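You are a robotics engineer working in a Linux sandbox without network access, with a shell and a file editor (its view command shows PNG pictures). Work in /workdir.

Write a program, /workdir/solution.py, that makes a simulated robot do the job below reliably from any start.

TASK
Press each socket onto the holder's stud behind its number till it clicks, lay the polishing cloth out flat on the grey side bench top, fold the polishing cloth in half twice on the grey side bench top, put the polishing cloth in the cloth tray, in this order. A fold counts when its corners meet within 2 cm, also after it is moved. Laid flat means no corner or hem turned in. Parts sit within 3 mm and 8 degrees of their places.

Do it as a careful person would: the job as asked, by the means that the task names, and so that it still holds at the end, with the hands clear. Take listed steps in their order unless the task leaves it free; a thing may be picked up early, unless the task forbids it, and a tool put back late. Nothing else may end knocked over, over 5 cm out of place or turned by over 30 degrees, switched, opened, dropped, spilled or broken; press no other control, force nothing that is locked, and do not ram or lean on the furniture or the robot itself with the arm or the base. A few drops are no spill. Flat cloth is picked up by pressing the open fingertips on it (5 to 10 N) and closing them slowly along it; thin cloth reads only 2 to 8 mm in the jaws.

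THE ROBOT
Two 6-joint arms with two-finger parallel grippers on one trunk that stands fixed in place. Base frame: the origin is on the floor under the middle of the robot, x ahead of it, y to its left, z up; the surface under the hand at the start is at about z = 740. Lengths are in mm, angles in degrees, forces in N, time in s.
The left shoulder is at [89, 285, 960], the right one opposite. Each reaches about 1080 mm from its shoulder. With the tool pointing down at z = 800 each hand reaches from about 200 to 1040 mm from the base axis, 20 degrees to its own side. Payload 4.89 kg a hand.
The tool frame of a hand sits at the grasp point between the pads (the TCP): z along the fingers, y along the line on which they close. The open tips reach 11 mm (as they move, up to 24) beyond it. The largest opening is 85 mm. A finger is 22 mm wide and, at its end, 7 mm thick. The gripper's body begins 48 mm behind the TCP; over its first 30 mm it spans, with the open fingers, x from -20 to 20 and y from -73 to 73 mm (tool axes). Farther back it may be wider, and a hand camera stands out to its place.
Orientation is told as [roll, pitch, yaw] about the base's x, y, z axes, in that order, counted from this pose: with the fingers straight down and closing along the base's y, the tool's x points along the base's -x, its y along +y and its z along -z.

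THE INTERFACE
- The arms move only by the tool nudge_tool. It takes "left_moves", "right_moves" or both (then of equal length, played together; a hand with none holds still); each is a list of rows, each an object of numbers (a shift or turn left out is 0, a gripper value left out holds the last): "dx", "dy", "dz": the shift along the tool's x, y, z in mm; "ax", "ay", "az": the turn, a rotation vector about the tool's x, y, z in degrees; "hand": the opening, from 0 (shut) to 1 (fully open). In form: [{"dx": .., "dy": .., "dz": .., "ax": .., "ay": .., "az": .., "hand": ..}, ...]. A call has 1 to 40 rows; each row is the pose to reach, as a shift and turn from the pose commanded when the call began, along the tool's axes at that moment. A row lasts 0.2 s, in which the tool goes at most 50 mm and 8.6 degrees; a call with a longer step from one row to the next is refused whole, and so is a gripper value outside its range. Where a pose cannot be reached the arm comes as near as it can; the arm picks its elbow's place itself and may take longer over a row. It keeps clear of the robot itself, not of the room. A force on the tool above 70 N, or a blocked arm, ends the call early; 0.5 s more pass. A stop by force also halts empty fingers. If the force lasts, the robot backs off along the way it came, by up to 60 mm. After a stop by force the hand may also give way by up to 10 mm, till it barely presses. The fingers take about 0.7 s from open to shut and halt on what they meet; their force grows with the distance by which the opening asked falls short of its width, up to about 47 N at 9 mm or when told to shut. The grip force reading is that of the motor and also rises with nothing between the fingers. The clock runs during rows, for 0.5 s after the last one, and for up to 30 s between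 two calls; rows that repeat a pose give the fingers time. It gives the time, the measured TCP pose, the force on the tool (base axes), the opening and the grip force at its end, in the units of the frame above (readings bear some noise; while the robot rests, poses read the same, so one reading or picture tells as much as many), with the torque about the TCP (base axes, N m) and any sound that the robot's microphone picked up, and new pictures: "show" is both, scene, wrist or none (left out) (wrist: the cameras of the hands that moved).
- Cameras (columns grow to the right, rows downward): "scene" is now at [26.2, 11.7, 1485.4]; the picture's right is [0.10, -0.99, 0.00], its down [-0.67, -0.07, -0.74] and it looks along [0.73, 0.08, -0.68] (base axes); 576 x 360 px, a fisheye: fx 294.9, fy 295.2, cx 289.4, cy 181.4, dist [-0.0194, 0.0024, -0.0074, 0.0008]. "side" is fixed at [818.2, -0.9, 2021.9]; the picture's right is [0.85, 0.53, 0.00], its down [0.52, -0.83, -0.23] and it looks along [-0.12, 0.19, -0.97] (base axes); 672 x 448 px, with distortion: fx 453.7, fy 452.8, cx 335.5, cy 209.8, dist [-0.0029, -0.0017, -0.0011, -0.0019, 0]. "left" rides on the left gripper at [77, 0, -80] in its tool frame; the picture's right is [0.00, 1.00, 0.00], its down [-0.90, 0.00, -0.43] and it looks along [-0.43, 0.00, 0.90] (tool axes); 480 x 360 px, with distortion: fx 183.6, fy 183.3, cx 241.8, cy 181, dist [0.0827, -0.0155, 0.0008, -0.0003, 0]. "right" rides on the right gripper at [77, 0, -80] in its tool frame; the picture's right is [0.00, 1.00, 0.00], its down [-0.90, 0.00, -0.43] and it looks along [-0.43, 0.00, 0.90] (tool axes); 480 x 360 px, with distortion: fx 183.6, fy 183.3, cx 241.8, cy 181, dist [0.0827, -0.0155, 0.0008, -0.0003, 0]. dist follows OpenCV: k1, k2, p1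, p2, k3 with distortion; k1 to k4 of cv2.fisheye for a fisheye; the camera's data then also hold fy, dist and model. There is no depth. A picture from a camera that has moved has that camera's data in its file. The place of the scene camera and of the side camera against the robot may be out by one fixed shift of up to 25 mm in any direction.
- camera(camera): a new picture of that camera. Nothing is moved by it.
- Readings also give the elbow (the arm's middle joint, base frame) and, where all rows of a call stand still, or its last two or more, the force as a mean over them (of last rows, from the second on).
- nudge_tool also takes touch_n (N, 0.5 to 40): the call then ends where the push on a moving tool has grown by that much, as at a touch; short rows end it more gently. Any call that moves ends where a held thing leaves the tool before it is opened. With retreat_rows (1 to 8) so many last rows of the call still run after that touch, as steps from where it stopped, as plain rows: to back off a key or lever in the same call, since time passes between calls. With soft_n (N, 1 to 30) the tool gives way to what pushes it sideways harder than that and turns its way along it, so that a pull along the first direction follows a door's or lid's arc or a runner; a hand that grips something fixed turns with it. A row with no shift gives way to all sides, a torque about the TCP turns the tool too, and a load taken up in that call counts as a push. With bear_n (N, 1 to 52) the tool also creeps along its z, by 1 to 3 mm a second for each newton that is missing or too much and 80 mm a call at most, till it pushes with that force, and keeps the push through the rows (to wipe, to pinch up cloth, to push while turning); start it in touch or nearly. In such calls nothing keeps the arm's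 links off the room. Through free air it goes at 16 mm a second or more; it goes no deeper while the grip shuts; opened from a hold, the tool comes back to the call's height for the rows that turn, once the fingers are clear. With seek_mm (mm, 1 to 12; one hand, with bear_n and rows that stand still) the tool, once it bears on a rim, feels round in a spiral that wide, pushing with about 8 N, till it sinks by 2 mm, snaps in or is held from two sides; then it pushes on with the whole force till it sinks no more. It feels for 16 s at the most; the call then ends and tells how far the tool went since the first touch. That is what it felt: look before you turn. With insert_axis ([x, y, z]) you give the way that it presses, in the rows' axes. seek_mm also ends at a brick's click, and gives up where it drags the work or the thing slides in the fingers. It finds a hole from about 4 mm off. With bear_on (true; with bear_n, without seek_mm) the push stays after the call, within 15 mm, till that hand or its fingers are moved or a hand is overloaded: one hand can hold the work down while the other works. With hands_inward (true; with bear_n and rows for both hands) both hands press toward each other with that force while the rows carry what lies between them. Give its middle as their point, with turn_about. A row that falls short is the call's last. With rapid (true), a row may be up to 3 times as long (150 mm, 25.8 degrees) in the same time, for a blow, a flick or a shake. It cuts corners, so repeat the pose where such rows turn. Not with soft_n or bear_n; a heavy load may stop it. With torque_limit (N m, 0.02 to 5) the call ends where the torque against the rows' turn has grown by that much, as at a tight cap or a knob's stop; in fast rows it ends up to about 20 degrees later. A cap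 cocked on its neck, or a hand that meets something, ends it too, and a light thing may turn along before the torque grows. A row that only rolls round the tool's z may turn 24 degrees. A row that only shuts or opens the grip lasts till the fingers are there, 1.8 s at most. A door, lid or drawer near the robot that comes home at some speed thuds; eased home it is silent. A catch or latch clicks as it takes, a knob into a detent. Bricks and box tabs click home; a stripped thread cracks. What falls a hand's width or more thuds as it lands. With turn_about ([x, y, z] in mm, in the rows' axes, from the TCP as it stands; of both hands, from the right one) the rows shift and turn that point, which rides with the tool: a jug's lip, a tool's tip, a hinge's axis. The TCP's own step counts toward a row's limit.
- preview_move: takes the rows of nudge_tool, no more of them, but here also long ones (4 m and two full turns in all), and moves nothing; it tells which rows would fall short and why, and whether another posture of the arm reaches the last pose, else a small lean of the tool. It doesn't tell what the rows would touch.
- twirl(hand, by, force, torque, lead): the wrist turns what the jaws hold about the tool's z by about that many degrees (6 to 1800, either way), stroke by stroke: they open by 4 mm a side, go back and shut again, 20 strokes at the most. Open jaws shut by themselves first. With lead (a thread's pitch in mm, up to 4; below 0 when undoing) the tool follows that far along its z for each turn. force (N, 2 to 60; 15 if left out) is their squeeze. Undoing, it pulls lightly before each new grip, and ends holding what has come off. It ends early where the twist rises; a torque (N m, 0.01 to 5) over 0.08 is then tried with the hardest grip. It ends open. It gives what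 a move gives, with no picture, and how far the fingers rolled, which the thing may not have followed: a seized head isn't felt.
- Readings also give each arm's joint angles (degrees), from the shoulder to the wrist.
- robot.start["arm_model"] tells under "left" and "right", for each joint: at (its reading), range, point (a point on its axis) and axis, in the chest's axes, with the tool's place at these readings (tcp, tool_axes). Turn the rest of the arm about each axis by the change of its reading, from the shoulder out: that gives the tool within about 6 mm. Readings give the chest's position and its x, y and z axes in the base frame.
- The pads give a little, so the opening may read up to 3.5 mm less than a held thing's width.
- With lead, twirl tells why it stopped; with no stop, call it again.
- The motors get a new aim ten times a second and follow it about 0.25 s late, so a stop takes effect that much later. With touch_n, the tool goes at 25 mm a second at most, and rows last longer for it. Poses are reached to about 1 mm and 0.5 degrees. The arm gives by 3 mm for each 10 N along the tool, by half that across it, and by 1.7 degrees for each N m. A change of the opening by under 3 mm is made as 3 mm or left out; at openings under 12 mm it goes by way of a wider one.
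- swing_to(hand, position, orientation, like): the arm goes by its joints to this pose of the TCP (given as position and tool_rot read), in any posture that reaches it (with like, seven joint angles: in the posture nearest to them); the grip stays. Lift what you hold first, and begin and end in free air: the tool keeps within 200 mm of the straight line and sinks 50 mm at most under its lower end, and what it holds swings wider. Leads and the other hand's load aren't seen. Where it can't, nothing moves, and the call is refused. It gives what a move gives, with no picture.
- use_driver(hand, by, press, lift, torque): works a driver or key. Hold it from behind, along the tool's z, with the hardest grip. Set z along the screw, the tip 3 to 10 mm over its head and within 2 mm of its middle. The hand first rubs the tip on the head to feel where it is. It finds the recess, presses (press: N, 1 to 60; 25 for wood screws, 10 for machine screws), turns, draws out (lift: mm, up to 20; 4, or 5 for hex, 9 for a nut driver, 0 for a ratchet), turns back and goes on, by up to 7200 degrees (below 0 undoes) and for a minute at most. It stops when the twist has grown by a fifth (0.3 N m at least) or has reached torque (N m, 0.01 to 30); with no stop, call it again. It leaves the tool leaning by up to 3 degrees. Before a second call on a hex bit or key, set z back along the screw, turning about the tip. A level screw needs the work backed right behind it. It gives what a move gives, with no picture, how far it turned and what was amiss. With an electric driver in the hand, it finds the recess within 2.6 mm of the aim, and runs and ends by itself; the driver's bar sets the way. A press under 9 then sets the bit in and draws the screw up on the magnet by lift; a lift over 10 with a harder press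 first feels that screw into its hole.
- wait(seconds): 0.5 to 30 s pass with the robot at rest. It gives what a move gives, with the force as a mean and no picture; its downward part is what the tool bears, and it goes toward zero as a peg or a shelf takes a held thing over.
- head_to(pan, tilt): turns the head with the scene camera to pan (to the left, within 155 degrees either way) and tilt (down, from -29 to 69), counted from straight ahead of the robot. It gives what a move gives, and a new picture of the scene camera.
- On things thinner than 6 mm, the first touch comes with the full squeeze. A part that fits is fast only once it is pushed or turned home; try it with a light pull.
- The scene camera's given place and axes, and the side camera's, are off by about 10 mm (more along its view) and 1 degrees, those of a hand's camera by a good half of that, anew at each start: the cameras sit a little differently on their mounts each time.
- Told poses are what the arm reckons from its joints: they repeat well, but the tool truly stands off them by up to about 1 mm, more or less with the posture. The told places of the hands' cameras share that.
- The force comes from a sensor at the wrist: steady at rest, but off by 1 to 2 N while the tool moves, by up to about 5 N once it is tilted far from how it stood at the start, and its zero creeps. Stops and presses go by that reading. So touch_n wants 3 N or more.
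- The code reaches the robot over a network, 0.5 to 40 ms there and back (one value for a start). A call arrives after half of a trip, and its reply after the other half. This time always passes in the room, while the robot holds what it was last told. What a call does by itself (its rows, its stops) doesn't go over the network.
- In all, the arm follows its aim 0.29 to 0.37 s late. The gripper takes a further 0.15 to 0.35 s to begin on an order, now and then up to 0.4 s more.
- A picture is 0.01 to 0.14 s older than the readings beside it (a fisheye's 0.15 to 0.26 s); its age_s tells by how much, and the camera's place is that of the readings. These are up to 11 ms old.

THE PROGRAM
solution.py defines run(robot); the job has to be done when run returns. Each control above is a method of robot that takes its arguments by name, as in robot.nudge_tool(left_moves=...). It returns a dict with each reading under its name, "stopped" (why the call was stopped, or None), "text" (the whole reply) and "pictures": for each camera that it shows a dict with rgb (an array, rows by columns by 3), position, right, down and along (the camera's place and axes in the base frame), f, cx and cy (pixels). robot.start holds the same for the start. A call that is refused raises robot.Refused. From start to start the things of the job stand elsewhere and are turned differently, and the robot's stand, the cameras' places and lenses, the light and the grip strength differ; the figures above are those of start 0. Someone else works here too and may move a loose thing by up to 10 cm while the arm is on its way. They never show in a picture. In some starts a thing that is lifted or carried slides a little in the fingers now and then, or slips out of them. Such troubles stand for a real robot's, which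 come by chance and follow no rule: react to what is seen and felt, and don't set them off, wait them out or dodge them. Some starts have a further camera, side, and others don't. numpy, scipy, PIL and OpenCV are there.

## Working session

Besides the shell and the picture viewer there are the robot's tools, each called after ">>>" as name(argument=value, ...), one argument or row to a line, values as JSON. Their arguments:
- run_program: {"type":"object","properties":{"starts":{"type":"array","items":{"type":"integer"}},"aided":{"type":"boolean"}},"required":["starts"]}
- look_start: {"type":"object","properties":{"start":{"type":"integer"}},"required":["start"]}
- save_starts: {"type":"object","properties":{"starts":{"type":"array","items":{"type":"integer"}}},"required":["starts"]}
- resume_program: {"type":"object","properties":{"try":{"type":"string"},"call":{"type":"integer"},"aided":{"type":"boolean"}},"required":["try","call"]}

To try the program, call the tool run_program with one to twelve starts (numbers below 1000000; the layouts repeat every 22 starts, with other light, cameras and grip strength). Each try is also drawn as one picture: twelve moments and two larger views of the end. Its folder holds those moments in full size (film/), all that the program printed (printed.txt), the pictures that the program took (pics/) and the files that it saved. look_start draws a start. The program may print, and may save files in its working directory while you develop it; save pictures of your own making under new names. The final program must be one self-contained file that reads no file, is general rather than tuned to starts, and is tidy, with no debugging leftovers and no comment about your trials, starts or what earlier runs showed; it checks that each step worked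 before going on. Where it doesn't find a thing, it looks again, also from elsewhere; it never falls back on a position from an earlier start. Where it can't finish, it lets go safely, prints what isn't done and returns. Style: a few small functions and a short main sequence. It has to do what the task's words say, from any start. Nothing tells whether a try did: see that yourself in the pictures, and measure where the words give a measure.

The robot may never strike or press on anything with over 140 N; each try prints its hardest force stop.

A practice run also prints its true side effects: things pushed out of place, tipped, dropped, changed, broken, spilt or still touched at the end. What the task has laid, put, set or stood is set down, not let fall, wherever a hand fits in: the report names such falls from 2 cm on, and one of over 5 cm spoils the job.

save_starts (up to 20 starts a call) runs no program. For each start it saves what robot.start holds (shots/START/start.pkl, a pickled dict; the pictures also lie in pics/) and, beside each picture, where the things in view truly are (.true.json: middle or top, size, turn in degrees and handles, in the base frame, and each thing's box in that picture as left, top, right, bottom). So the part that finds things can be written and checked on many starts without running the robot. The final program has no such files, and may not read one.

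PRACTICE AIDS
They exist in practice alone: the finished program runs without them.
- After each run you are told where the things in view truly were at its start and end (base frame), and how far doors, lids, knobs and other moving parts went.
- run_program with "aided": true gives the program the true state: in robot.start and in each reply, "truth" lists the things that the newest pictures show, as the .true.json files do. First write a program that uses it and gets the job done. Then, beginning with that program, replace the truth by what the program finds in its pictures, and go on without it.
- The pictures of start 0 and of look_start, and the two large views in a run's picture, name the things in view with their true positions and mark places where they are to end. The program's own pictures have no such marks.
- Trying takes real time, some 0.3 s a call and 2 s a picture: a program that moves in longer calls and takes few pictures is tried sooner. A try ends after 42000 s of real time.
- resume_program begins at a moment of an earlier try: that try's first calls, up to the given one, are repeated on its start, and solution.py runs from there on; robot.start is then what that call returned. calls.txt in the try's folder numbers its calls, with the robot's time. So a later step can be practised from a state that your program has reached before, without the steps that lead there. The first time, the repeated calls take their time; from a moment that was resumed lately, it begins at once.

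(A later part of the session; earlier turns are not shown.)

View /workdir/pics/m_left_0.png

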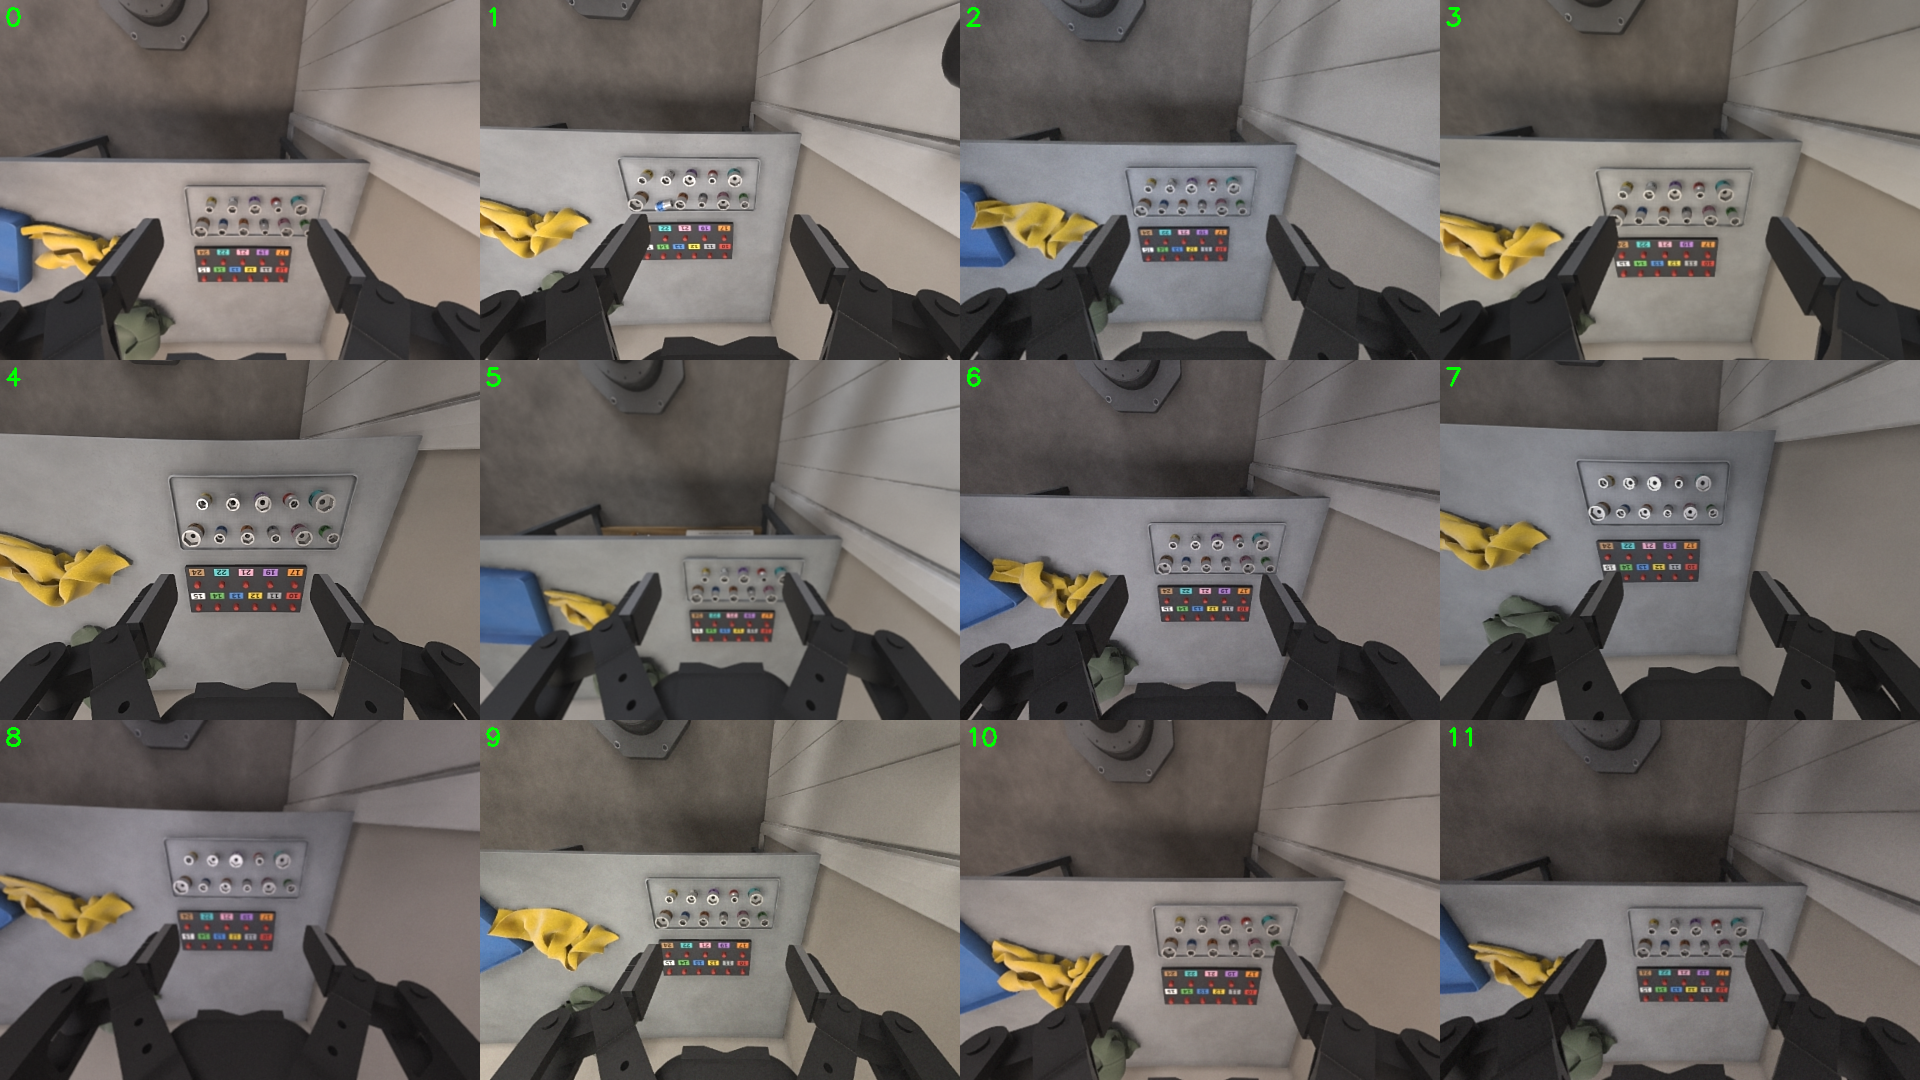

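View /workdir/pics/m_side_0.png

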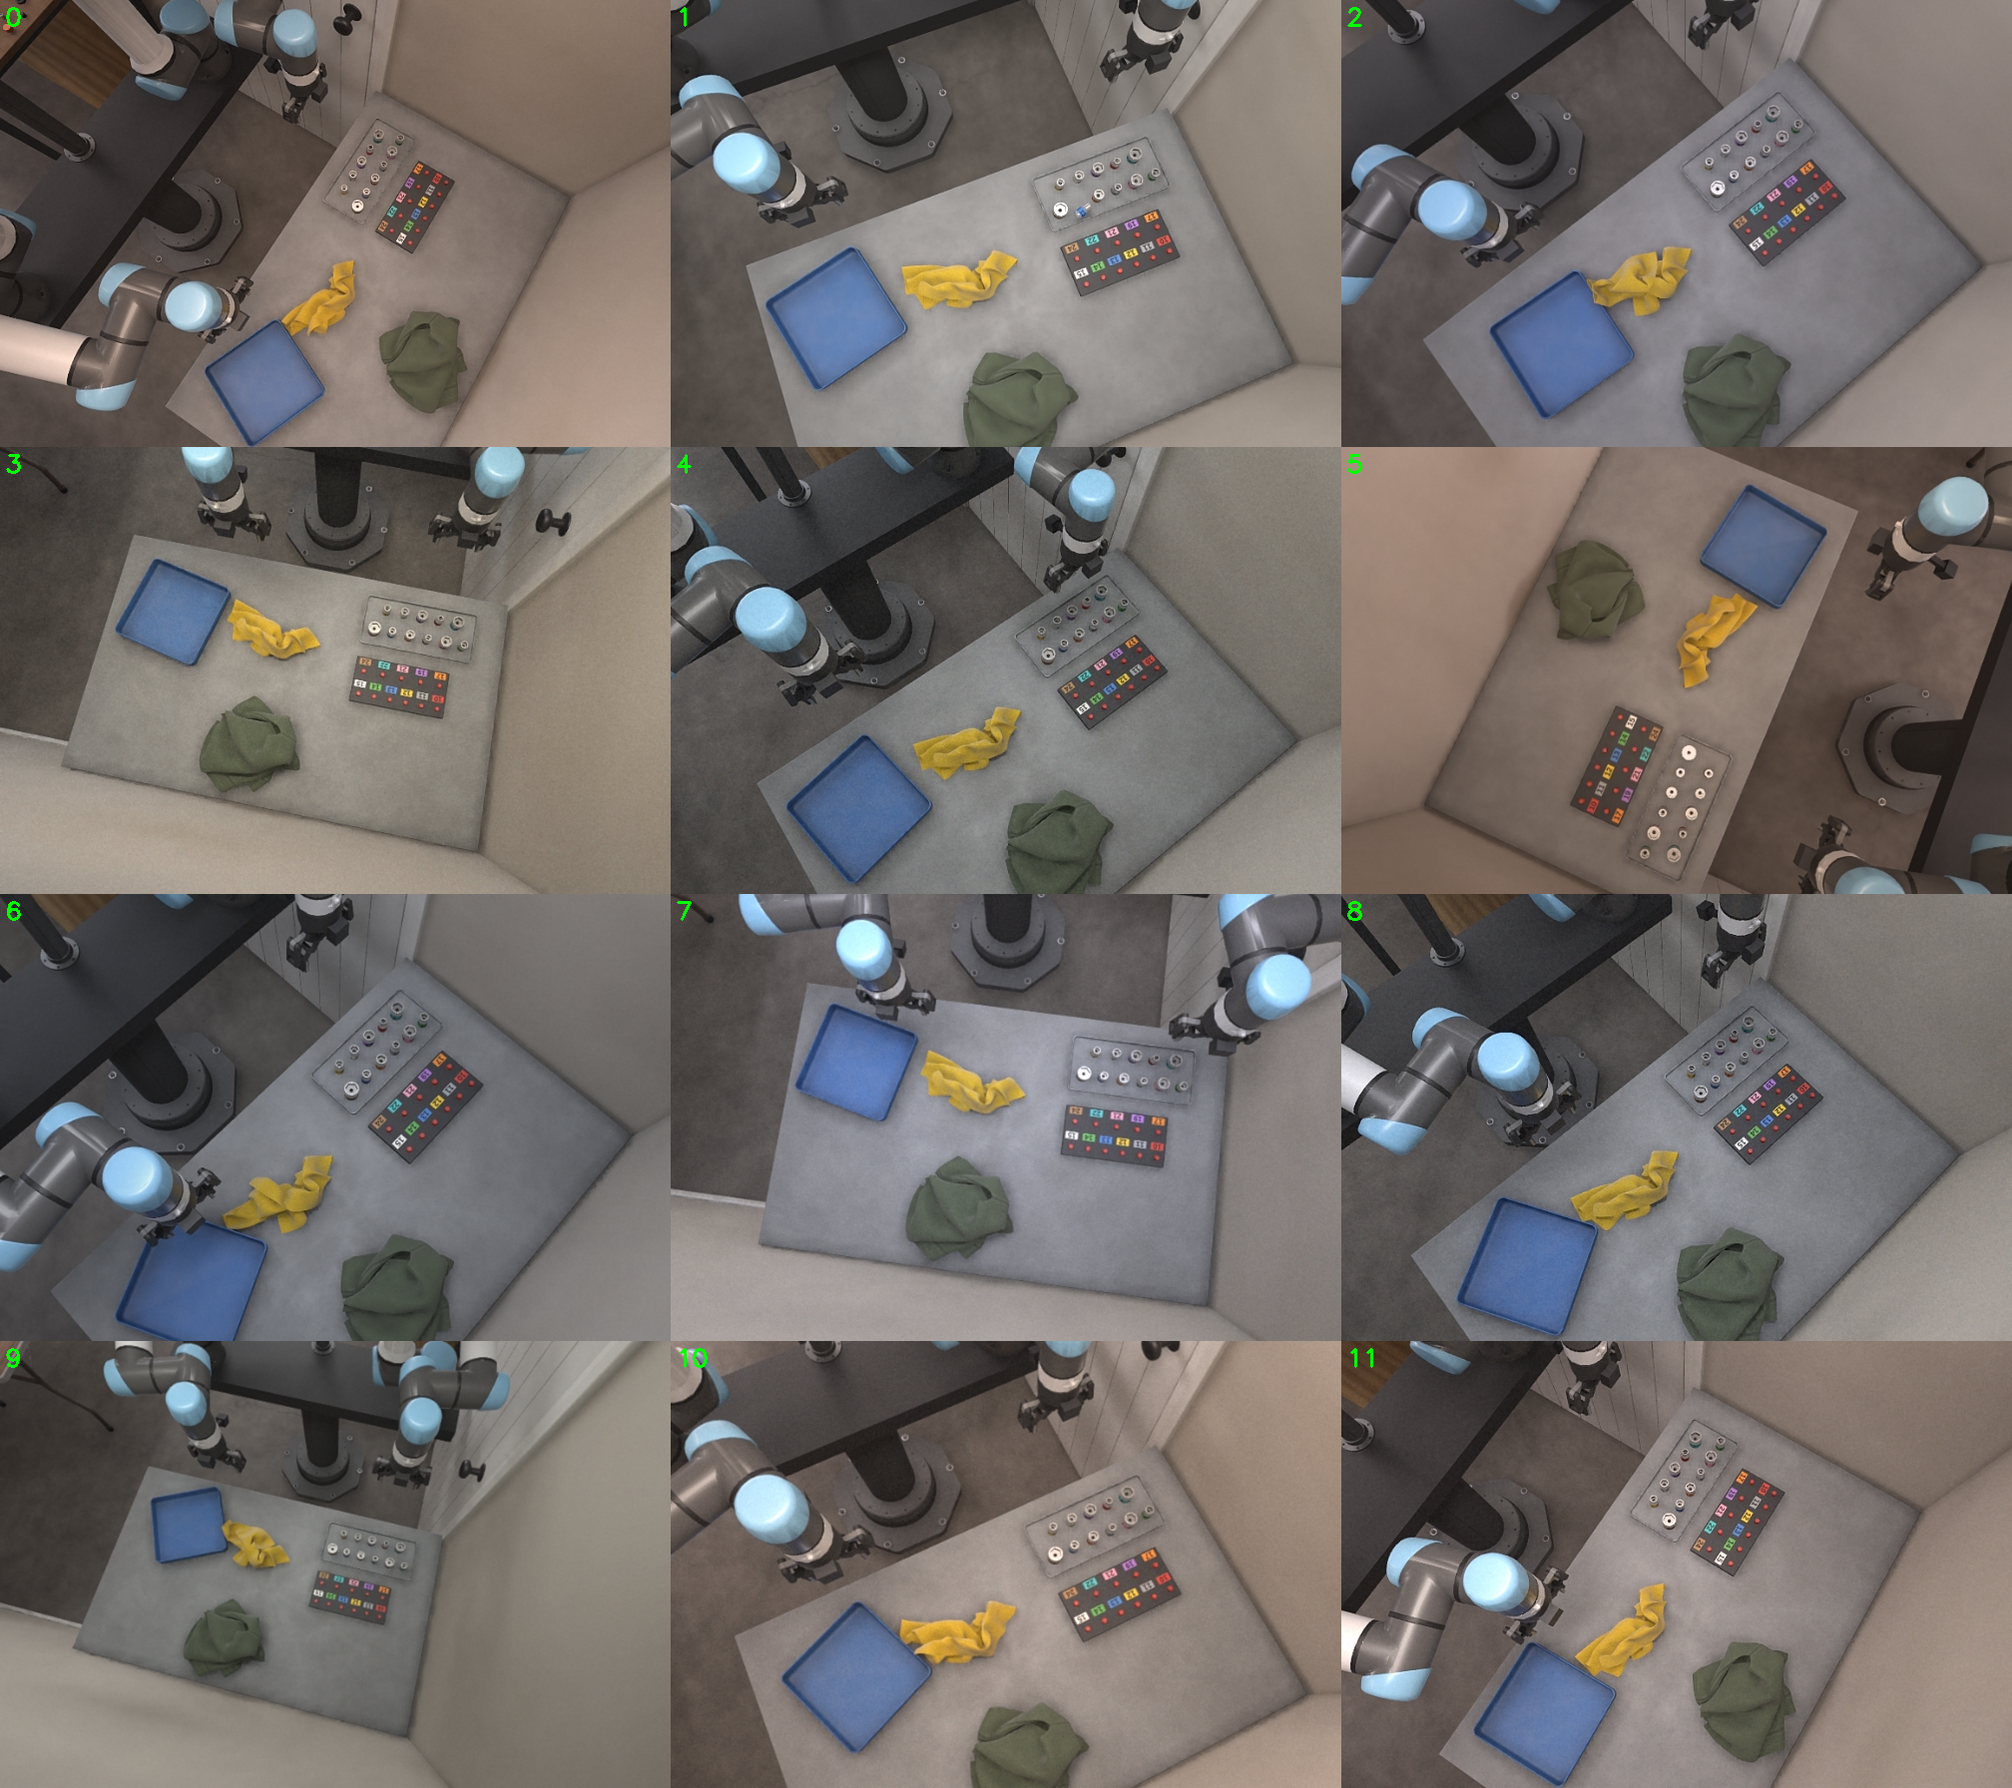

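```bash
cd /workdir; python3 -c "
import pickle,cv2,numpy as np,json
def load(i): return pickle.load(open(f'shots/{i}/start.pkl','rb'))
ims=[]
for i in (4,1,16,14):
    s=load(i);t=[t for t in json.load(open(f'shots/{i}/pics/000_left.true.json'))['things'] if t['name']=='draining pan'][0]['box']
    cx=(t[0]+t[2])//2;y=t[1]-5
    ims.append(cv2.resize(s['pictures']['left']['rgb'][y:y+150,cx-100:cx+100,::-1],None,fx=4.5,fy=4.5,interpolation=cv2.INTER_CUBIC))
cv2.imwrite('pics/a.png',np.vstack([np.hstack(ims[:2]),np.hstack(ims[2:])]))
for i in (1,16):
  for t in json.load(open(f'shots/{i}/pics/000_left.true.json'))['things']:
    if 'sock' in t['name']: print(t)
for i in range(24):
  print(i,[t['yaw'] for t in json.load(open(f'shots/{i}/pics/000_left.true.json'))['things'] if 'sock' in t['name']], {c:(p['f'],p['rgb'].shape[:2]) for c,p in load(i)['pictures'].items()})
"
```

```text
{'name': 'ten millimetre socket', 'centre': [670.0, 499.0, 763.0], 'size': [22.0, 22.0, 38.0], 'yaw': -90.0, 'tilt': 0, 'foot_top_z': [744.0, 782.0], 'box': [227, 169, 238, 184]}
{'name': 'eleven millimetre socket', 'centre': [730.0, 475.0, 763.0], 'size': [22.0, 22.0, 38.0], 'yaw': -53.0, 'tilt': 0, 'foot_top_z': [744.0, 782.0], 'box': [218, 193, 228, 208]}
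{'name': 'twelve millimetre socket', 'centre': [670.0, 353.0, 763.0], 'size': [22.0, 22.0, 38.0], 'yaw': -16.0, 'tilt': 0, 'foot_top_z': [744.0, 782.0], 'box': [157, 169, 173, 185]}
{'name': 'thirteen millimetre socket', 'centre': [748.0, 382.0, 755.0], 'size': [22.0, 22.0, 38.0], 'yaw': 107.0, 'tilt': 90, 'foot_top_z': [744.0, 766.0], 'box': [175, 200, 194, 211]}
{'name': 'fourteen millimetre socket', 'centre': [730.0, 572.0, 763.0], 'size': [22.0, 22.0, 38.0], 'yaw': 58.0, 'tilt': 0, 'foot_top_z': [744.0, 782.0], 'box': [259, 193, 270, 209]}
{'name': 'fifteen millimetre socket', 'centre': [670.0, 402.0, 763.0], 'size': [22.0, 22.0, 38.0], 'yaw': 95.0, 'tilt': 0, 'foot_top_z': [744.0, 782.0], 'box': [180, 169, 195, 186]}
{'name': 'seventeen millimetre socket', 'centre': [730.0, 426.0, 763.0], 'size': [24.0, 24.0, 38.0], 'yaw': 132.0, 'tilt': 0, 'foot_top_z': [744.0, 782.0], 'box': [194, 192, 208, 210]}
{'name': 'nineteen millimetre socket', 'centre': [670.0, 450.0, 763.0], 'size': [26.0, 26.0, 38.0], 'yaw': 169.0, 'tilt': 0, 'foot_top_z': [744.0, 782.0], 'box': [203, 169, 217, 186]}
{'name': 'twenty-one millimetre socket', 'centre': [730.0, 523.0, 763.0], 'size': [29.0, 29.0, 38.0], 'yaw': -154.0, 'tilt': 0, 'foot_top_z': [744.0, 782.0], 'box': [237, 191, 250, 210]}
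{'name': 'twenty-two millimetre socket', 'centre': [670.0, 547.0, 763.0], 'size': [30.0, 30.0, 38.0], 'yaw': -117.0, 'tilt': 0, 'foot_top_z': [744.0, 782.0], 'box': [247, 168, 262, 187]}
{'name': 'twenty-four millimetre socket', 'centre': [730.0, 329.0, 763.0], 'size': [32.0, 32.0, 38.0], 'yaw': -80.0, 'tilt': 0, 'foot_top_z': [744.0, 782.0], 'box': [148, 190, 169, 212]}
{'name': 'ten millimetre socket', 'centre': [570.0, 499.0, 763.0], 'size': [22.0, 22.0, 38.0], 'yaw': -90.0, 'tilt': 0, 'foot_top_z': [744.0, 782.0], 'box': [299, 141, 314, 156]}
{'name': 'eleven millimetre socket', 'centre': [630.0, 475.0, 763.0], 'size': [22.0, 22.0, 38.0], 'yaw': -53.0, 'tilt': 0, 'foot_top_z': [744.0, 782.0], 'box': [284, 169, 297, 186]}
{'name': 'twelve millimetre socket', 'centre': [570.0, 354.0, 763.0], 'size': [22.0, 22.0, 38.0], 'yaw': -16.0, 'tilt': 0, 'foot_top_z': [744.0, 782.0], 'box': [226, 142, 237, 157]}
{'name': 'thirteen millimetre socket', 'centre': [630.0, 378.0, 763.0], 'size': [22.0, 22.0, 38.0], 'yaw': 21.0, 'tilt': 0, 'foot_top_z': [744.0, 782.0], 'box': [239, 169, 250, 186]}
{'name': 'fourteen millimetre socket', 'centre': [630.0, 572.0, 763.0], 'size': [22.0, 22.0, 38.0], 'yaw': 58.0, 'tilt': 0, 'foot_top_z': [744.0, 782.0], 'box': [329, 169, 349, 187]}
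{'name': 'fifteen millimetre socket', 'centre': [570.0, 402.0, 763.0], 'size': [22.0, 22.0, 38.0], 'yaw': 95.0, 'tilt': 0, 'foot_top_z': [744.0, 782.0], 'box': [250, 142, 263, 158]}
{'name': 'seventeen millimetre socket', 'centre': [630.0, 426.0, 763.0], 'size': [24.0, 24.0, 38.0], 'yaw': 132.0, 'tilt': 0, 'foot_top_z': [744.0, 782.0], 'box': [260, 169, 274, 187]}
{'name': 'nineteen millimetre socket', 'centre': [560.0, 446.0, 757.0], 'size': [26.0, 26.0, 38.0], 'yaw': -75.0, 'tilt': 90, 'foot_top_z': [744.0, 770.0], 'box': [268, 134, 291, 152]}
{'name': 'twenty-one millimetre socket', 'centre': [630.0, 523.0, 763.0], 'size': [29.0, 29.0, 38.0], 'yaw': -154.0, 'tilt': 0, 'foot_top_z': [744.0, 782.0], 'box': [304, 168, 326, 188]}
{'name': 'twenty-two millimetre socket', 'centre': [570.0, 548.0, 763.0], 'size': [30.0, 30.0, 38.0], 'yaw': -117.0, 'tilt': 0, 'foot_top_z': [744.0, 782.0], 'box': [321, 139, 346, 160]}
{'name': 'twenty-four millimetre socket', 'centre': [630.0, 329.0, 763.0], 'size': [32.0, 32.0, 38.0], 'yaw': -80.0, 'tilt': 0, 'foot_top_z': [744.0, 782.0], 'box': [212, 167, 229, 189]}
{'name': 'socket holder', 'centre': [770.0, 425.0, 751.0], 'size': [252.0, 124.0, 22.0], 'yaw': -90.0, 'tilt': 0, 'foot_top_z': [740.0, 762.0], 'box': [209, 204, 319, 248]}
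0 [-90.0, -53.0, -16.0, 21.0, 58.0, 95.0, 132.0, 169.0, -154.0, -117.0, -80.0] {'scene': (294.9, (360, 576)), 'right': (183.6, (360, 480)), 'left': (183.6, (360, 480)), 'side': (453.7, (448, 672))}
1 [-90.0, -53.0, -16.0, 107.0, 58.0, 95.0, 132.0, 169.0, -154.0, -117.0, -80.0] {'scene': (294.9, (360, 576)), 'right': (183.6, (360, 480)), 'left': (183.6, (360, 480)), 'side': (544.5, (448, 672))}
2 [-90.0, -53.0, -16.0, 21.0, 58.0, 95.0, 132.0, 169.0, -154.0, -117.0, -80.0] {'scene': (294.9, (360, 576)), 'right': (183.6, (360, 480)), 'left': (183.6, (360, 480)), 'side': (561.6, (448, 672))}
3 [-90.0, -53.0, -16.0, 21.0, 58.0, 95.0, 132.0, 169.0, -154.0, -117.0, -80.0] {'scene': (294.9, (360, 576)), 'right': (183.6, (360, 480)), 'left': (183.6, (360, 480)), 'side': (470.5, (448, 672))}
4 [-90.0, -53.0, -16.0, 21.0, 58.0, 95.0, 132.0, 169.0, -154.0, -117.0, -80.0, -90.0] {'scene': (294.9, (360, 576)), 'right': (183.6, (360, 480)), 'left': (183.6, (360, 480)), 'side': (534.1, (448, 672))}
5 [-90.0, -53.0, -16.0, 21.0, 58.0, 95.0, 132.0, 169.0, -154.0, -117.0, -80.0] {'scene': (294.9, (360, 576)), 'right': (183.6, (360, 480)), 'left': (183.6, (360, 480)), 'side': (532.2, (448, 672))}
6 [-90.0, -53.0, -16.0, 21.0, 58.0, 95.0, 132.0, 169.0, -154.0, -117.0, -80.0] {'scene': (294.9, (360, 576)), 'right': (183.6, (360, 480)), 'left': (183.6, (360, 480)), 'side': (594.1, (448, 672))}
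7 [-90.0, -53.0, -16.0, 21.0, 58.0, 95.0, 132.0, 169.0, -154.0, -117.0, -80.0] {'scene': (294.9, (360, 576)), 'right': (183.6, (360, 480)), 'left': (183.6, (360, 480)), 'side': (513.6, (448, 672))}
8 [-90.0, -53.0, -16.0, 21.0, 58.0, 95.0, 132.0, 169.0, -154.0, -117.0, -80.0] {'scene': (294.9, (360, 576)), 'right': (183.6, (360, 480)), 'left': (183.6, (360, 480)), 'side': (549.9, (448, 672))}
9 [-90.0, -53.0, -16.0, 21.0, 58.0, 95.0, 132.0, 169.0, -154.0, -117.0, -80.0] {'scene': (294.9, (360, 576)), 'right': (183.6, (360, 480)), 'left': (183.6, (360, 480)), 'side': (377.2, (448, 672))}
10 [-90.0, -53.0, -16.0, 21.0, 58.0, 95.0, 132.0, 169.0, -154.0, -117.0, -80.0] {'scene': (294.9, (360, 576)), 'right': (183.6, (360, 480)), 'left': (183.6, (360, 480)), 'side': (563.2, (448, 672))}
11 [-90.0, -53.0, -16.0, 21.0, 58.0, 95.0, 132.0, 169.0, -154.0, -117.0, -80.0] {'scene': (294.9, (360, 576)), 'right': (183.6, (360, 480)), 'left': (183.6, (360, 480)), 'side': (537.2, (448, 672))}
12 [-90.0, -53.0, -16.0, 21.0, 58.0, 95.0, 132.0, 169.0, -154.0, -117.0, -80.0] {'scene': (294.9, (360, 576)), 'right': (183.6, (360, 480)), 'left': (183.6, (360, 480)), 'side': (591.9, (448, 672))}
13 [-90.0, -53.0, -16.0, 21.0, 58.0, 95.0, 132.0, 169.0, -154.0, -117.0, -80.0] {'scene': (294.9, (360, 576)), 'right': (183.6, (360, 480)), 'left': (183.6, (360, 480)), 'side': (492.1, (448, 672))}
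14 [-90.0, -53.0, -16.0, 21.0, 58.0, 95.0, 132.0, 169.0, -154.0, -117.0, -80.0, -90.0] {'scene': (294.9, (360, 576)), 'right': (183.6, (360, 480)), 'left': (183.6, (360, 480)), 'side': (584.6, (448, 672))}
15 [-90.0, -53.0, -16.0, 21.0, 58.0, 95.0, 132.0, 169.0, -154.0, -117.0, -80.0] {'scene': (294.9, (360, 576)), 'right': (183.6, (360, 480)), 'left': (183.6, (360, 480)), 'side': (596.7, (448, 672))}
16 [-90.0, -53.0, -16.0, 21.0, 58.0, 95.0, 132.0, -75.0, -154.0, -117.0, -80.0, -90.0] {'scene': (294.9, (360, 576)), 'right': (183.6, (360, 480)), 'left': (183.6, (360, 480)), 'side': (539.1, (448, 672))}
17 [-90.0, -53.0, -16.0, 21.0, 58.0, 95.0, 132.0, 169.0, -154.0, -117.0, -80.0] {'scene': (294.9, (360, 576)), 'right': (183.6, (360, 480)), 'left': (183.6, (360, 480)), 'side': (561.3, (448, 672))}
18 [-90.0, -53.0, -16.0, 21.0, 58.0, 95.0, 132.0, 169.0, -154.0, -117.0, -80.0, -90.0] {'scene': (294.9, (360, 576)), 'right': (183.6, (360, 480)), 'left': (183.6, (360, 480)), 'side': (564.2, (448, 672))}
19 [-90.0, -53.0, -16.0, 21.0, 58.0, 95.0, 132.0, 169.0, -154.0, -117.0, -80.0] {'scene': (294.9, (360, 576)), 'right': (183.6, (360, 480)), 'left': (183.6, (360, 480)), 'side': (570.5, (448, 672))}
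20 [-90.0, -53.0, -16.0, 21.0, 58.0, 95.0, 132.0, 169.0, -154.0, -117.0, -80.0, -90.0] {'scene': (294.9, (360, 576)), 'right': (183.6, (360, 480)), 'left': (183.6, (360, 480)), 'side': (537.9, (448, 672))}
21 [-90.0, -53.0, -16.0, 21.0, 58.0, 95.0, 132.0, 169.0, -154.0, -117.0, -80.0, -90.0] {'scene': (294.9, (360, 576)), 'right': (183.6, (360, 480)), 'left': (183.6, (360, 480)), 'side': (558.6, (448, 672))}
22 [-90.0, -53.0, -16.0, 21.0, 58.0, 95.0, 132.0, 169.0, -154.0, -117.0, -80.0, -90.0] {'scene': (294.9, (360, 576)), 'right': (183.6, (360, 480)), 'left': (183.6, (360, 480)), 'side': (524.0, (448, 672))}
23 [-90.0, -53.0, -16.0, 107.0, 58.0, 95.0, 132.0, 169.0, -154.0, -117.0, -80.0, -90.0] {'scene': (294.9, (360, 576)), 'right': (183.6, (360, 480)), 'left': (183.6, (360, 480)), 'side': (548.8, (448, 672))}
```

View /workdir/pics/a.png

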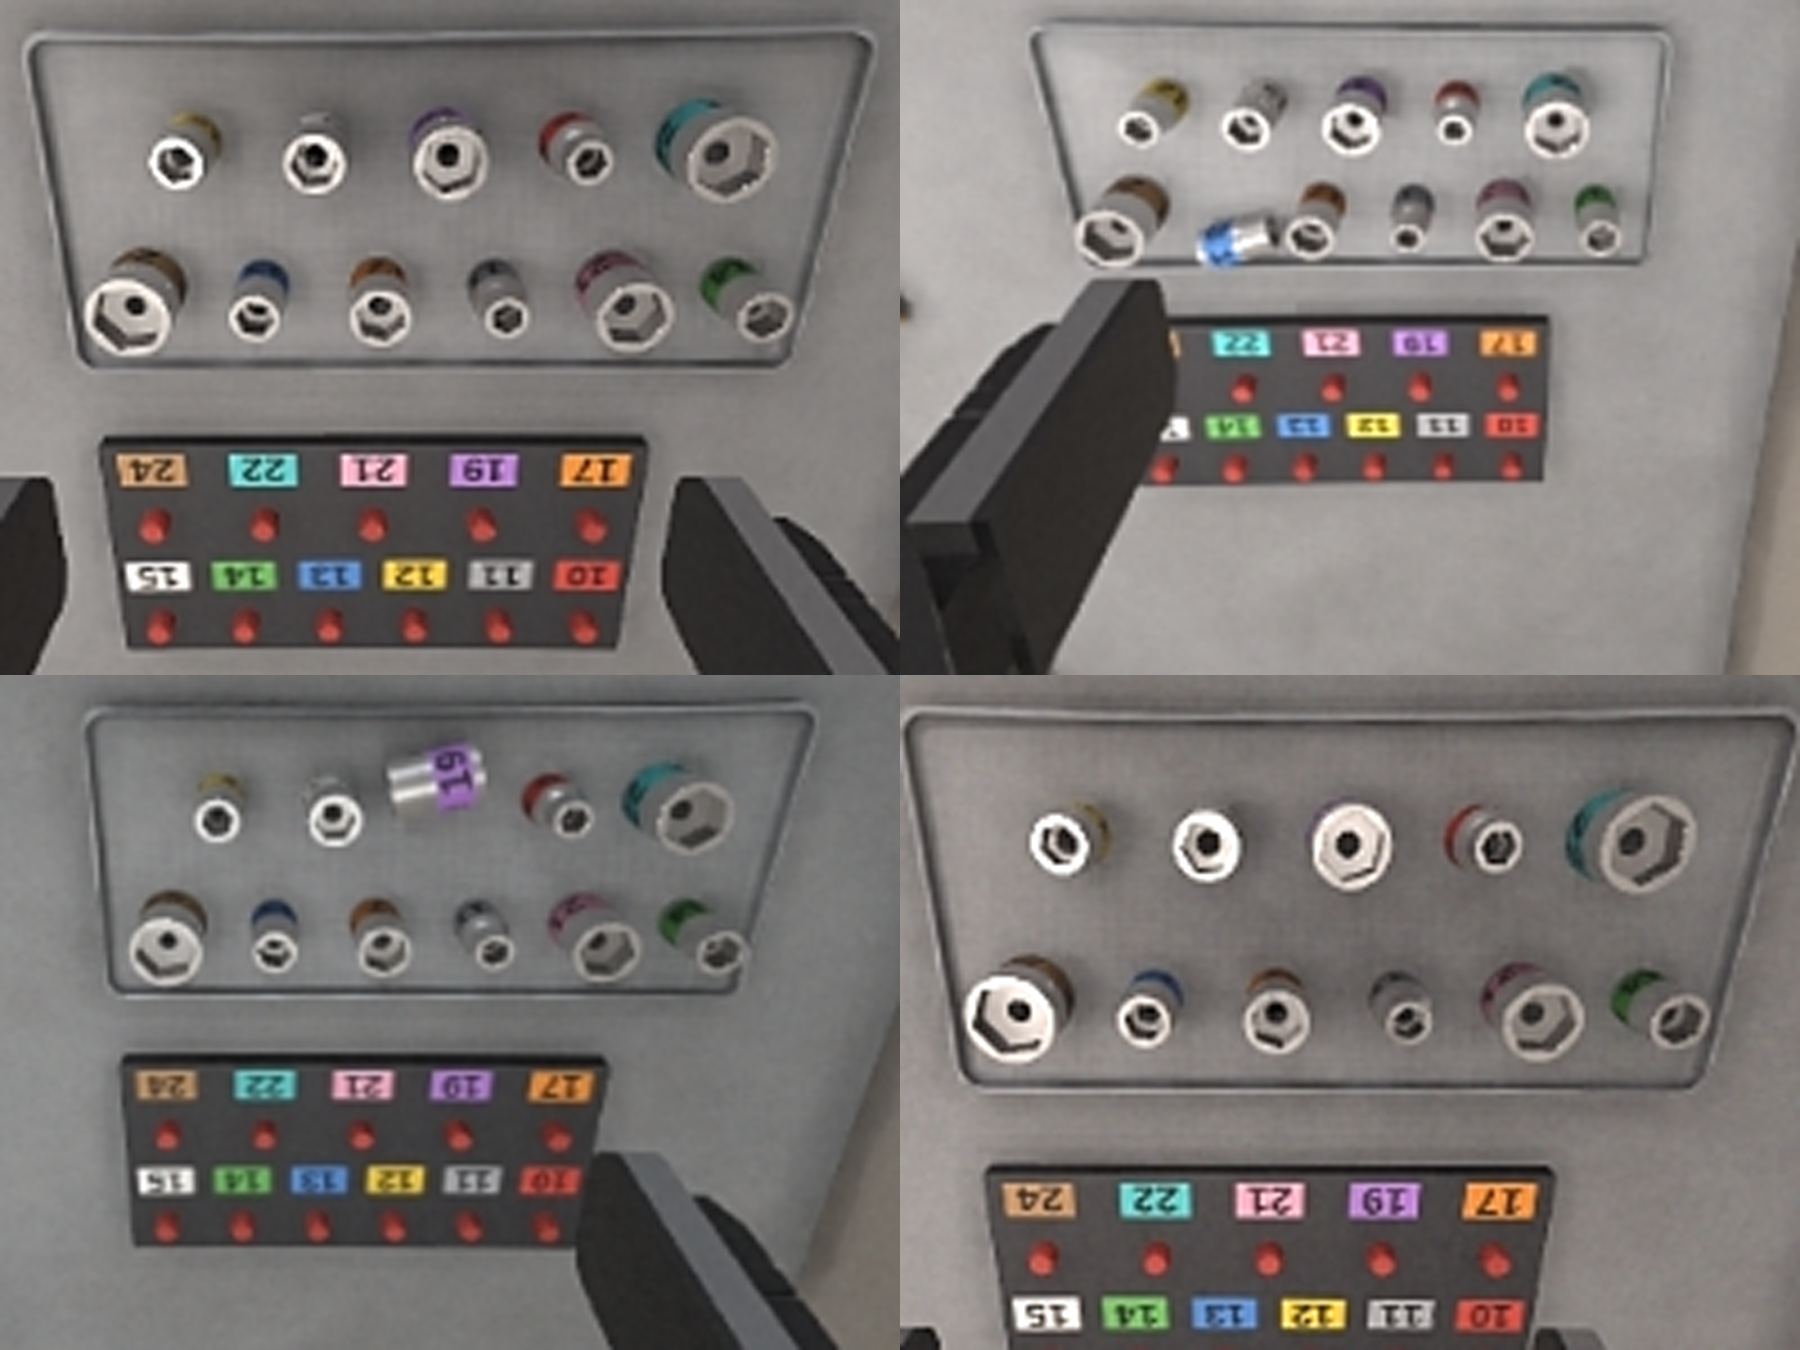

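```bash
cd /workdir; cat > base.py <<'E'
import math, time, pickle
import cv2
import numpy as np
from scipy.spatial.transform import Rotation as Rot

DOWN = np.diag([-1.0, 1.0, -1.0])

def rot(yaw=0.0, pitch=0.0, roll=0.0):
    return Rot.from_euler("xyz", [roll, pitch, yaw], degrees=True).as_matrix() @ DOWN

class Bot:
    def __init__(self, robot):
        self.robot = robot
        self.last = robot.start
        self.log = []
    def pose(self, h):
        r, p, y = self.last[h + "_tool_rot"]
        return np.array(self.last[h + "_position"], float), rot(y, p, r)
    def rows(self, h, path, counts):
        p0, R0 = self.pose(h)
        p, R = p0, R0
        out = []
        for (q, Q, g), n in zip(path, counts):
            w = Rot.from_matrix(R.T @ Q).as_rotvec()
            for i in range(1, n + 1):
                d = R0.T @ (p + (q - p) * i / n - p0)
                a = Rot.from_matrix(R0.T @ R @ Rot.from_rotvec(w * i / n).as_matrix()).as_rotvec(degrees=True)
                row = dict(zip(("dx", "dy", "dz", "ax", "ay", "az"), map(float, (*d, *a))))
                if g is not None: row["hand"] = float(np.clip(g / 85.0, 0, 1))
                out.append(row)
            p, R = q, Q
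        return out
    def move(self, h, p=None, R=None, gap=None, step=45, hold=0, **kw):
        p0, R0 = self.pose(h)
        p = p0 if p is None else np.array(p, float); R = R0 if R is None else R
        n = max(1, math.ceil(np.linalg.norm(p - p0) / step), math.ceil(np.degrees(Rot.from_matrix(R0.T @ R).magnitude()) / 8))
        rows = self.rows(h, [(p, R, gap)], [n])
        rows += [rows[-1]] * hold
        t=time.time()
        self.last = self.robot.nudge_tool(**{h + "_moves": rows}, **kw)
        self.say(h, f'{time.time()-t:.1f}s')
        return self.last
    def say(self, h, note=''):
        r = self.last
        print(f"t={r['time']:.1f} {h} p={r[h+'_position']} r={r[h+'_tool_rot']} F={r[h+'_contact_force']} gap={r[h+'_finger_gap']} gf={r[h+'_grasp_force']} stop={r['stopped']} {note}", [l for l in r['text'].split('\n') if not l.startswith(('left_','right_','time','chest','head'))])
E
cat > solution.py <<'E'
import sys,os
sys.path.insert(0,'/workdir')
from base import *
def run(robot):
    print(os.getcwd(), [m for m in dir(robot) if not m.startswith('_')])
    b=Bot(robot)
    T={t['name']:t for t in robot.start['truth']}
    pan=np.array(T['draining pan']['centre'])
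    hol=pan+[170,-25,0]
    keep=[]
    def shot(h):
        r=robot.camera(camera=h); keep.append(r); 
    for c,z,yaw in ((hol,900,0),(hol,830,0),(hol,830,60),(hol,830,-60),(pan,900,0),(pan+[0,-50,0],830,0),(pan+[0,50,0],830,0),(pan+[-60,0,0],830,0)):
        r=b.move('left',[c[0],c[1],z],rot(yaw),show='wrist'); keep.append(r)
    print(r['text']); print(r.keys())
    shot('left'); print(keep[-1].keys(), keep[-1]['text'])
    pickle.dump(keep,open('keep.pkl','wb'))
    s=np.array(T['twelve millimetre socket']['centre'])
    b.move('left',[s[0],s[1],830],rot(0),gap=36,show='wrist')
    b.move('left',[s[0],s[1],775],rot(0),show='wrist')
    b.move('left',gap=0,show='wrist')
    b.move('left',[s[0],s[1],850],rot(0),show='wrist')
    b.move('left',[s[0],s[1],776],rot(0),show='wrist')
    b.move('left',gap=36,show='wrist')
    b.move('left',[s[0],s[1],900],rot(0),show='wrist')
E
```

```text
(no output)
```

>>> run_program(
  starts=[16],
  aided=true,
)

```text
start 16: the program ran to its end; ended at 23 s after 16 calls; force stops 0; side effects: none; picture: runs/003_start16/film.png
truly, at the start (base frame, mm): ten millimetre socket middle [570.0, 499.0, 763.0], turned -90.0 degrees; eleven millimetre socket middle [630.0, 475.0, 763.0], turned -53.0 degrees; twelve millimetre socket middle [570.0, 354.0, 763.0], turned -16.0 degrees; thirteen millimetre socket middle [630.0, 378.0, 763.0], turned 21.0 degrees; fourteen millimetre socket middle [630.0, 572.0, 763.0], turned 58.0 degrees; fifteen millimetre socket middle [570.0, 402.0, 763.0], turned 95.0 degrees; seventeen millimetre socket middle [630.0, 426.0, 763.0], turned 132.0 degrees; nineteen millimetre socket middle [560.0, 446.0, 757.0], turned -75.0 degrees; twenty-one millimetre socket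 middle [630.0, 523.0, 763.0], turned -154.0 degrees; twenty-two millimetre socket middle [570.0, 548.0, 763.0], turned -117.0 degrees; twenty-four millimetre socket middle [630.0, 329.0, 763.0], turned -80.0 degrees; polishing cloth middle [698.0, 61.0, 762.0], its own corners [[709.0, 188.0, 741.0], [690.0, 68.0, 741.0], [638.0, -51.0, 749.0], [656.0, -25.0, 756.0]], 18% lying open; grey side bench top top [813.0, 145.0, 740.0], turned -90.0 degrees; cloth tray inside top [680.0, -194.0, 744.0], turned -110.0 degrees; draining pan middle [600.0, 450.0, 746.0], turned -90.0 degrees; socket holder middle [770.0, 425.0, 751.0], turned -90.0 degrees
truly, at the end (base frame, mm): ten millimetre socket middle [570.0, 499.0, 763.0], turned -90.0 degrees; eleven millimetre socket middle [630.0, 475.0, 763.0], turned -53.0 degrees; twelve millimetre socket middle [570.0, 354.0, 763.0], turned -15.0 degrees; thirteen millimetre socket middle [630.0, 378.0, 763.0], turned 21.0 degrees; fourteen millimetre socket middle [630.0, 572.0, 763.0], turned 58.0 degrees; fifteen millimetre socket middle [570.0, 402.0, 763.0], turned 95.0 degrees; seventeen millimetre socket middle [630.0, 426.0, 763.0], turned 132.0 degrees; nineteen millimetre socket middle [563.0, 446.0, 757.0], turned 13.0 degrees; twenty-one millimetre socket middle [630.0, 523.0, 763.0], turned -154.0 degrees; twenty-two millimetre socket middle [570.0, 548.0, 763.0], turned -117.0 degrees; twenty-four millimetre socket middle [630.0, 329.0, 763.0], turned -80.0 degrees; polishing cloth middle [698.0, 61.0, 762.0], its own corners [[709.0, 188.0, 741.0], [690.0, 68.0, 741.0], [638.0, -51.0, 749.0], [656.0, -25.0, 756.0]], 18% lying open; grey side bench top top [813.0, 145.0, 740.0], turned -90.0 degrees; cloth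 tray inside top [680.0, -194.0, 744.0], turned -110.0 degrees; draining pan middle [600.0, 450.0, 746.0], turned -90.0 degrees; socket holder middle [770.0, 425.0, 751.0], turned -90.0 degrees
8, 830.0]
left_tool_rot: [0.0, 0.1, 0.1]
left_contact_force: [0.3, 0.3, -0.4]
left_moment: [-0.07, 0.05, -0.01]
left_finger_gap: 85.2
left_grasp_force: 0.1
left_joint angles: [-19.6, 14.8, 0.0, 124.8, 139.6, 90.1, -19.5]
left_elbow: [165.0, 450.1, 1371.1]
right_position: [559.9, -24.9, 1070.0]
right_tool_rot: [0.0, 0.1, 0.0]
right_contact_force: [-0.5, 0.3, -0.6]
right_moment: [-0.05, -0.07, 0.0]
right_finger_gap: 85.2
right_grasp_force: 0.1
right_joint angles: [26.2, 18.4, 0.0, 79.1, 97.5, 90.0, 26.2]
right_elbow: [176.9, -355.1, 1363.1]
left joints allow a turn about the tool's z of: [150.0, -190.0]
chest position: [0.0, 0.2, 960.0]
chest axes: [[1.0, 0.0001, -0.0001], [-0.0001, 1.0, -0.0001], [0.0001, 0.0001, 1.0]]
head pan, tilt: [13.6, 49.1]
dict_keys(['stopped', 'text', 'time', 'left_position', 'left_tool_rot', 'left_contact_force', 'left_moment', 'left_finger_gap', 'left_grasp_force', 'left_joint angles', 'left_elbow', 'right_position', 'right_tool_rot', 'right_contact_force', 'right_moment', 'right_finger_gap', 'right_grasp_force', 'right_joint angles', 'right_elbow', "left joints allow a turn about the tool's z of", 'chest position', 'chest axes', 'head pan, tilt', 'truth', 'pictures'])
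dict_keys(['stopped', 'text', 'taken', 'truth', 'pictures']) taken
t=15.8 left p=[569.6, 353.5, 830.2] r=[0.0, 0.4, 0.1] F=[0.4, -0.1, -0.1] gap=36.9 gf=0.0 stop=None 1.4s ["left joints allow a turn about the tool's z of: [160.0, -180.0]"]
t=16.9 left p=[570.5, 354.3, 774.8] r=[0.0, -0.2, 0.1] F=[0.1, -0.3, 0.3] gap=36.9 gf=0.1 stop=None 1.2s ["left joints allow a turn about the tool's z of: [160.0, -180.0]"]
t=18.3 left p=[570.4, 354.5, 774.6] r=[-0.1, -0.2, 0.1] F=[0.2, -0.1, 0.5] gap=21.7 gf=49.6 stop=None 3.4s ["left joints allow a turn about the tool's z of: [160.0, -180.0]"]
t=19.3 left p=[569.7, 354.3, 850.3] r=[-0.1, -0.1, 0.1] F=[0.9, 0.1, -0.7] gap=21.7 gf=50.1 stop=None 2.2s ["left joints allow a turn about the tool's z of: [160.0, -180.0]"]
t=20.3 left p=[570.2, 353.3, 776.2] r=[-0.1, 0.0, -0.4] F=[-0.3, 0.5, -0.6] gap=21.7 gf=49.7 stop=None 1.9s ["left joints allow a turn about the tool's z of: [160.0, -180.0]"]
t=21.6 left p=[570.3, 353.3, 776.2] r=[-0.1, 0.0, -0.4] F=[-0.2, 0.5, 0.0] gap=36.3 gf=0.1 stop=None 1.7s ["left joints allow a turn about the tool's z of: [160.0, -180.0]"]
t=22.8 left p=[569.8, 353.4, 899.7] r=[0.4, 0.0, 0.1] F=[0.4, -0.2, 0.2] gap=36.3 gf=0.0 stop=None 1.3s ["left joints allow a turn about the tool's z of: [160.0, -180.0]"]
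```

```bash
cd /workdir; ls -R runs/003_start16 | head -70; head -c 3000 runs/003_start16/printed.txt; cat runs/003_start16/calls.txt | cut -c1-200
```

```text
runs/003_start16:
calls.txt
film
film.png
keep.pkl
pics
printed.txt
solution.py

runs/003_start16/film:
00_0s.png
01_0s.png
02_5s.png
03_5s.png
04_11s.png
05_11s.png
06_17s.png
07_17s.png
08_23s.png
09_23s.png
10_23s.png
11_23s.png

runs/003_start16/pics:
000_left.json
000_left.png
000_right.json
000_right.png
000_scene.json
000_scene.png
000_side.json
000_side.png
001_left.json
001_left.png
002_left.json
002_left.png
003_left.json
003_left.png
005_left.json
005_left.png
006_left.json
006_left.png
008_left.json
008_left.png
009_left.json
009_left.png
010_left.json
010_left.png
011_left.json
011_left.png
012_left.json
012_left.png
013_left.json
013_left.png
015_left.json
015_left.png
016_left.json
016_left.png
017_left.json
017_left.png
018_left.json
018_left.png
019_left.json
019_left.png
/workdir/runs/003_start16 ['Refused', 'start']
t=2.0 left p=[769.8, 425.5, 899.0] r=[0.0, 0.2, -0.1] F=[0.5, 0.0, -0.3] gap=85.2 gf=0.0 stop=None 1.9s ["left joints allow a turn about the tool's z of: [160.0, -180.0]"]
t=3.0 left p=[770.4, 424.7, 831.0] r=[0.0, 0.0, -0.1] F=[-0.2, 0.4, -0.1] gap=85.2 gf=0.0 stop=None 1.1s ["left joints allow a turn about the tool's z of: [160.0, -180.0]"]
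t=5.2 left p=[770.3, 425.4, 829.7] r=[0.1, 0.0, 60.2] F=[0.3, 0.3, -0.3] gap=85.2 gf=0.1 stop=None 1.8s ["left joints allow a turn about the tool's z of: [220.0, -120.0]"]
t=9.1 left p=[769.6, 424.8, 830.2] r=[0.1, -0.2, -60.1] F=[0.5, -0.1, 0.2] gap=85.2 gf=0.1 stop=None 3.0s ["left joints allow a turn about the tool's z of: [100.0, -240.0]"]
t=11.3 left p=[598.9, 449.6, 899.4] r=[0.1, -0.2, 0.3] F=[0.6, 0.6, 0.1] gap=85.2 gf=0.1 stop=None 1.7s ["left joints allow a turn about the tool's z of: [150.0, -190.0]"]
t=12.3 left p=[600.5, 399.7, 830.6] r=[0.2, 0.0, 0.1] F=[0.0, 0.2, 0.7] gap=85.2 gf=0.0 stop=None 1.3s ["left joints allow a turn about the tool's z of: [160.0, -180.0]"]
t=13.5 left p=[600.5, 500.6, 829.5] r=[-0.2, -0.1, -0.4] F=[0.2, -0.1, 0.2] gap=85.2 gf=0.2 stop=None 1.3s ["left joints allow a turn about the tool's z of: [150.0, -190.0]"]
t=14.6 left p=[540.6, 449.8, 830.0] r=[0.0, 0.1, 0.1] F=[0.3, 0.3, -0.4] gap=85.2 gf=0.1 stop=None 1.2s ["left joints allow a turn about the tool's z of: [150.0, -190.0]"]
time: 14.6
left_position: [540.6, 449.8, 830.0]
left_tool_rot: [0.0, 0.1, 0.1]
left_contact_force: [0.3, 0.3, -0.4]
left_moment: [-0.07, 0.05, -0.01]
left_finger_gap: 85.2
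left_grasp_force: 0.1
left_joint angles: [-19.6, 14.8, 0.0, 124.8, 139.6, 90.1, -19.5]
left_elbow: [165.0, 450.1, 1371.1]
right_position: [559.9, -24.9, 1070.0]
right_tool_rot: [0.0, 0.1, 0.0]
right_contact_force: [-0.5, 0.3, -0.6]
right_moment: [-0.05, -0.07, 0.0]
right_finger_gap: 85.2
right_grasp_force: 0.1
right_joint angles: [26.2, 18.4, 0.0, 79.1, 97.5, 90.0, 26.2]
right_elbow: [176.9, -355.1, 1363.1]
left joints allow a turn about the tool's z of: [150.0, -190.0]
chest position: [0.0, 0.2, 960.0]
chest axes: [[1.0, 0.0001, -0.0001], [-0.0001, 1.0, -0.0001], [0.0001, 0.0001, 1.0]]
head pan, tilt: [13.6, 49.1]
dict_keys(['stopped', 'text', 'time', 'left_position', 'left_tool_rot', 'left_contact_force', 'left_moment', 'left_finger_gap', 'left_grasp_force', 'left_joint angles', 'left_elbow', 'right_position', 'right_tool_rot', 'right_contact_force', 'right_moment', 'right_finger_gap', 'right_grasp_force', 'right_joint angles', 'right_elbow', "left joints allow a turn about the tool's z of", 'chest position', 'chest axes', 'head pan, tilt', 'truth', 'pictures'])
dict_keys(['stopped', 'text', 'taken', 'truth', 'pictures']) taken
t=15.8 left p=[569.6, 353.5, 830.2] r=[0.0, 0.4, 0.1] F=[0.4, -0.1, -0.1] gap=36.9 gf=0.0 stop=None 1.4s ["left joints allow a turn about the tool's z of: [160.0, -180.0]"]
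t=16.9 left p=[570.5, 354.3, 774.8] r=[0.0, -0.2, 0.1] F=[0.1, -0.3, 0.3] gap=31 2.0 s nudge_tool
2 3.0 s nudge_tool
3 5.2 s nudge_tool
4 9.1 s nudge_tool
5 11.3 s nudge_tool
6 12.3 s nudge_tool
7 13.5 s nudge_tool
8 14.6 s nudge_tool
9 14.6 s camera
10 15.8 s nudge_tool
11 16.9 s nudge_tool
12 18.3 s nudge_tool
13 19.3 s nudge_tool
14 20.3 s nudge_tool
15 21.6 s nudge_tool
16 22.8 s nudge_tool
```

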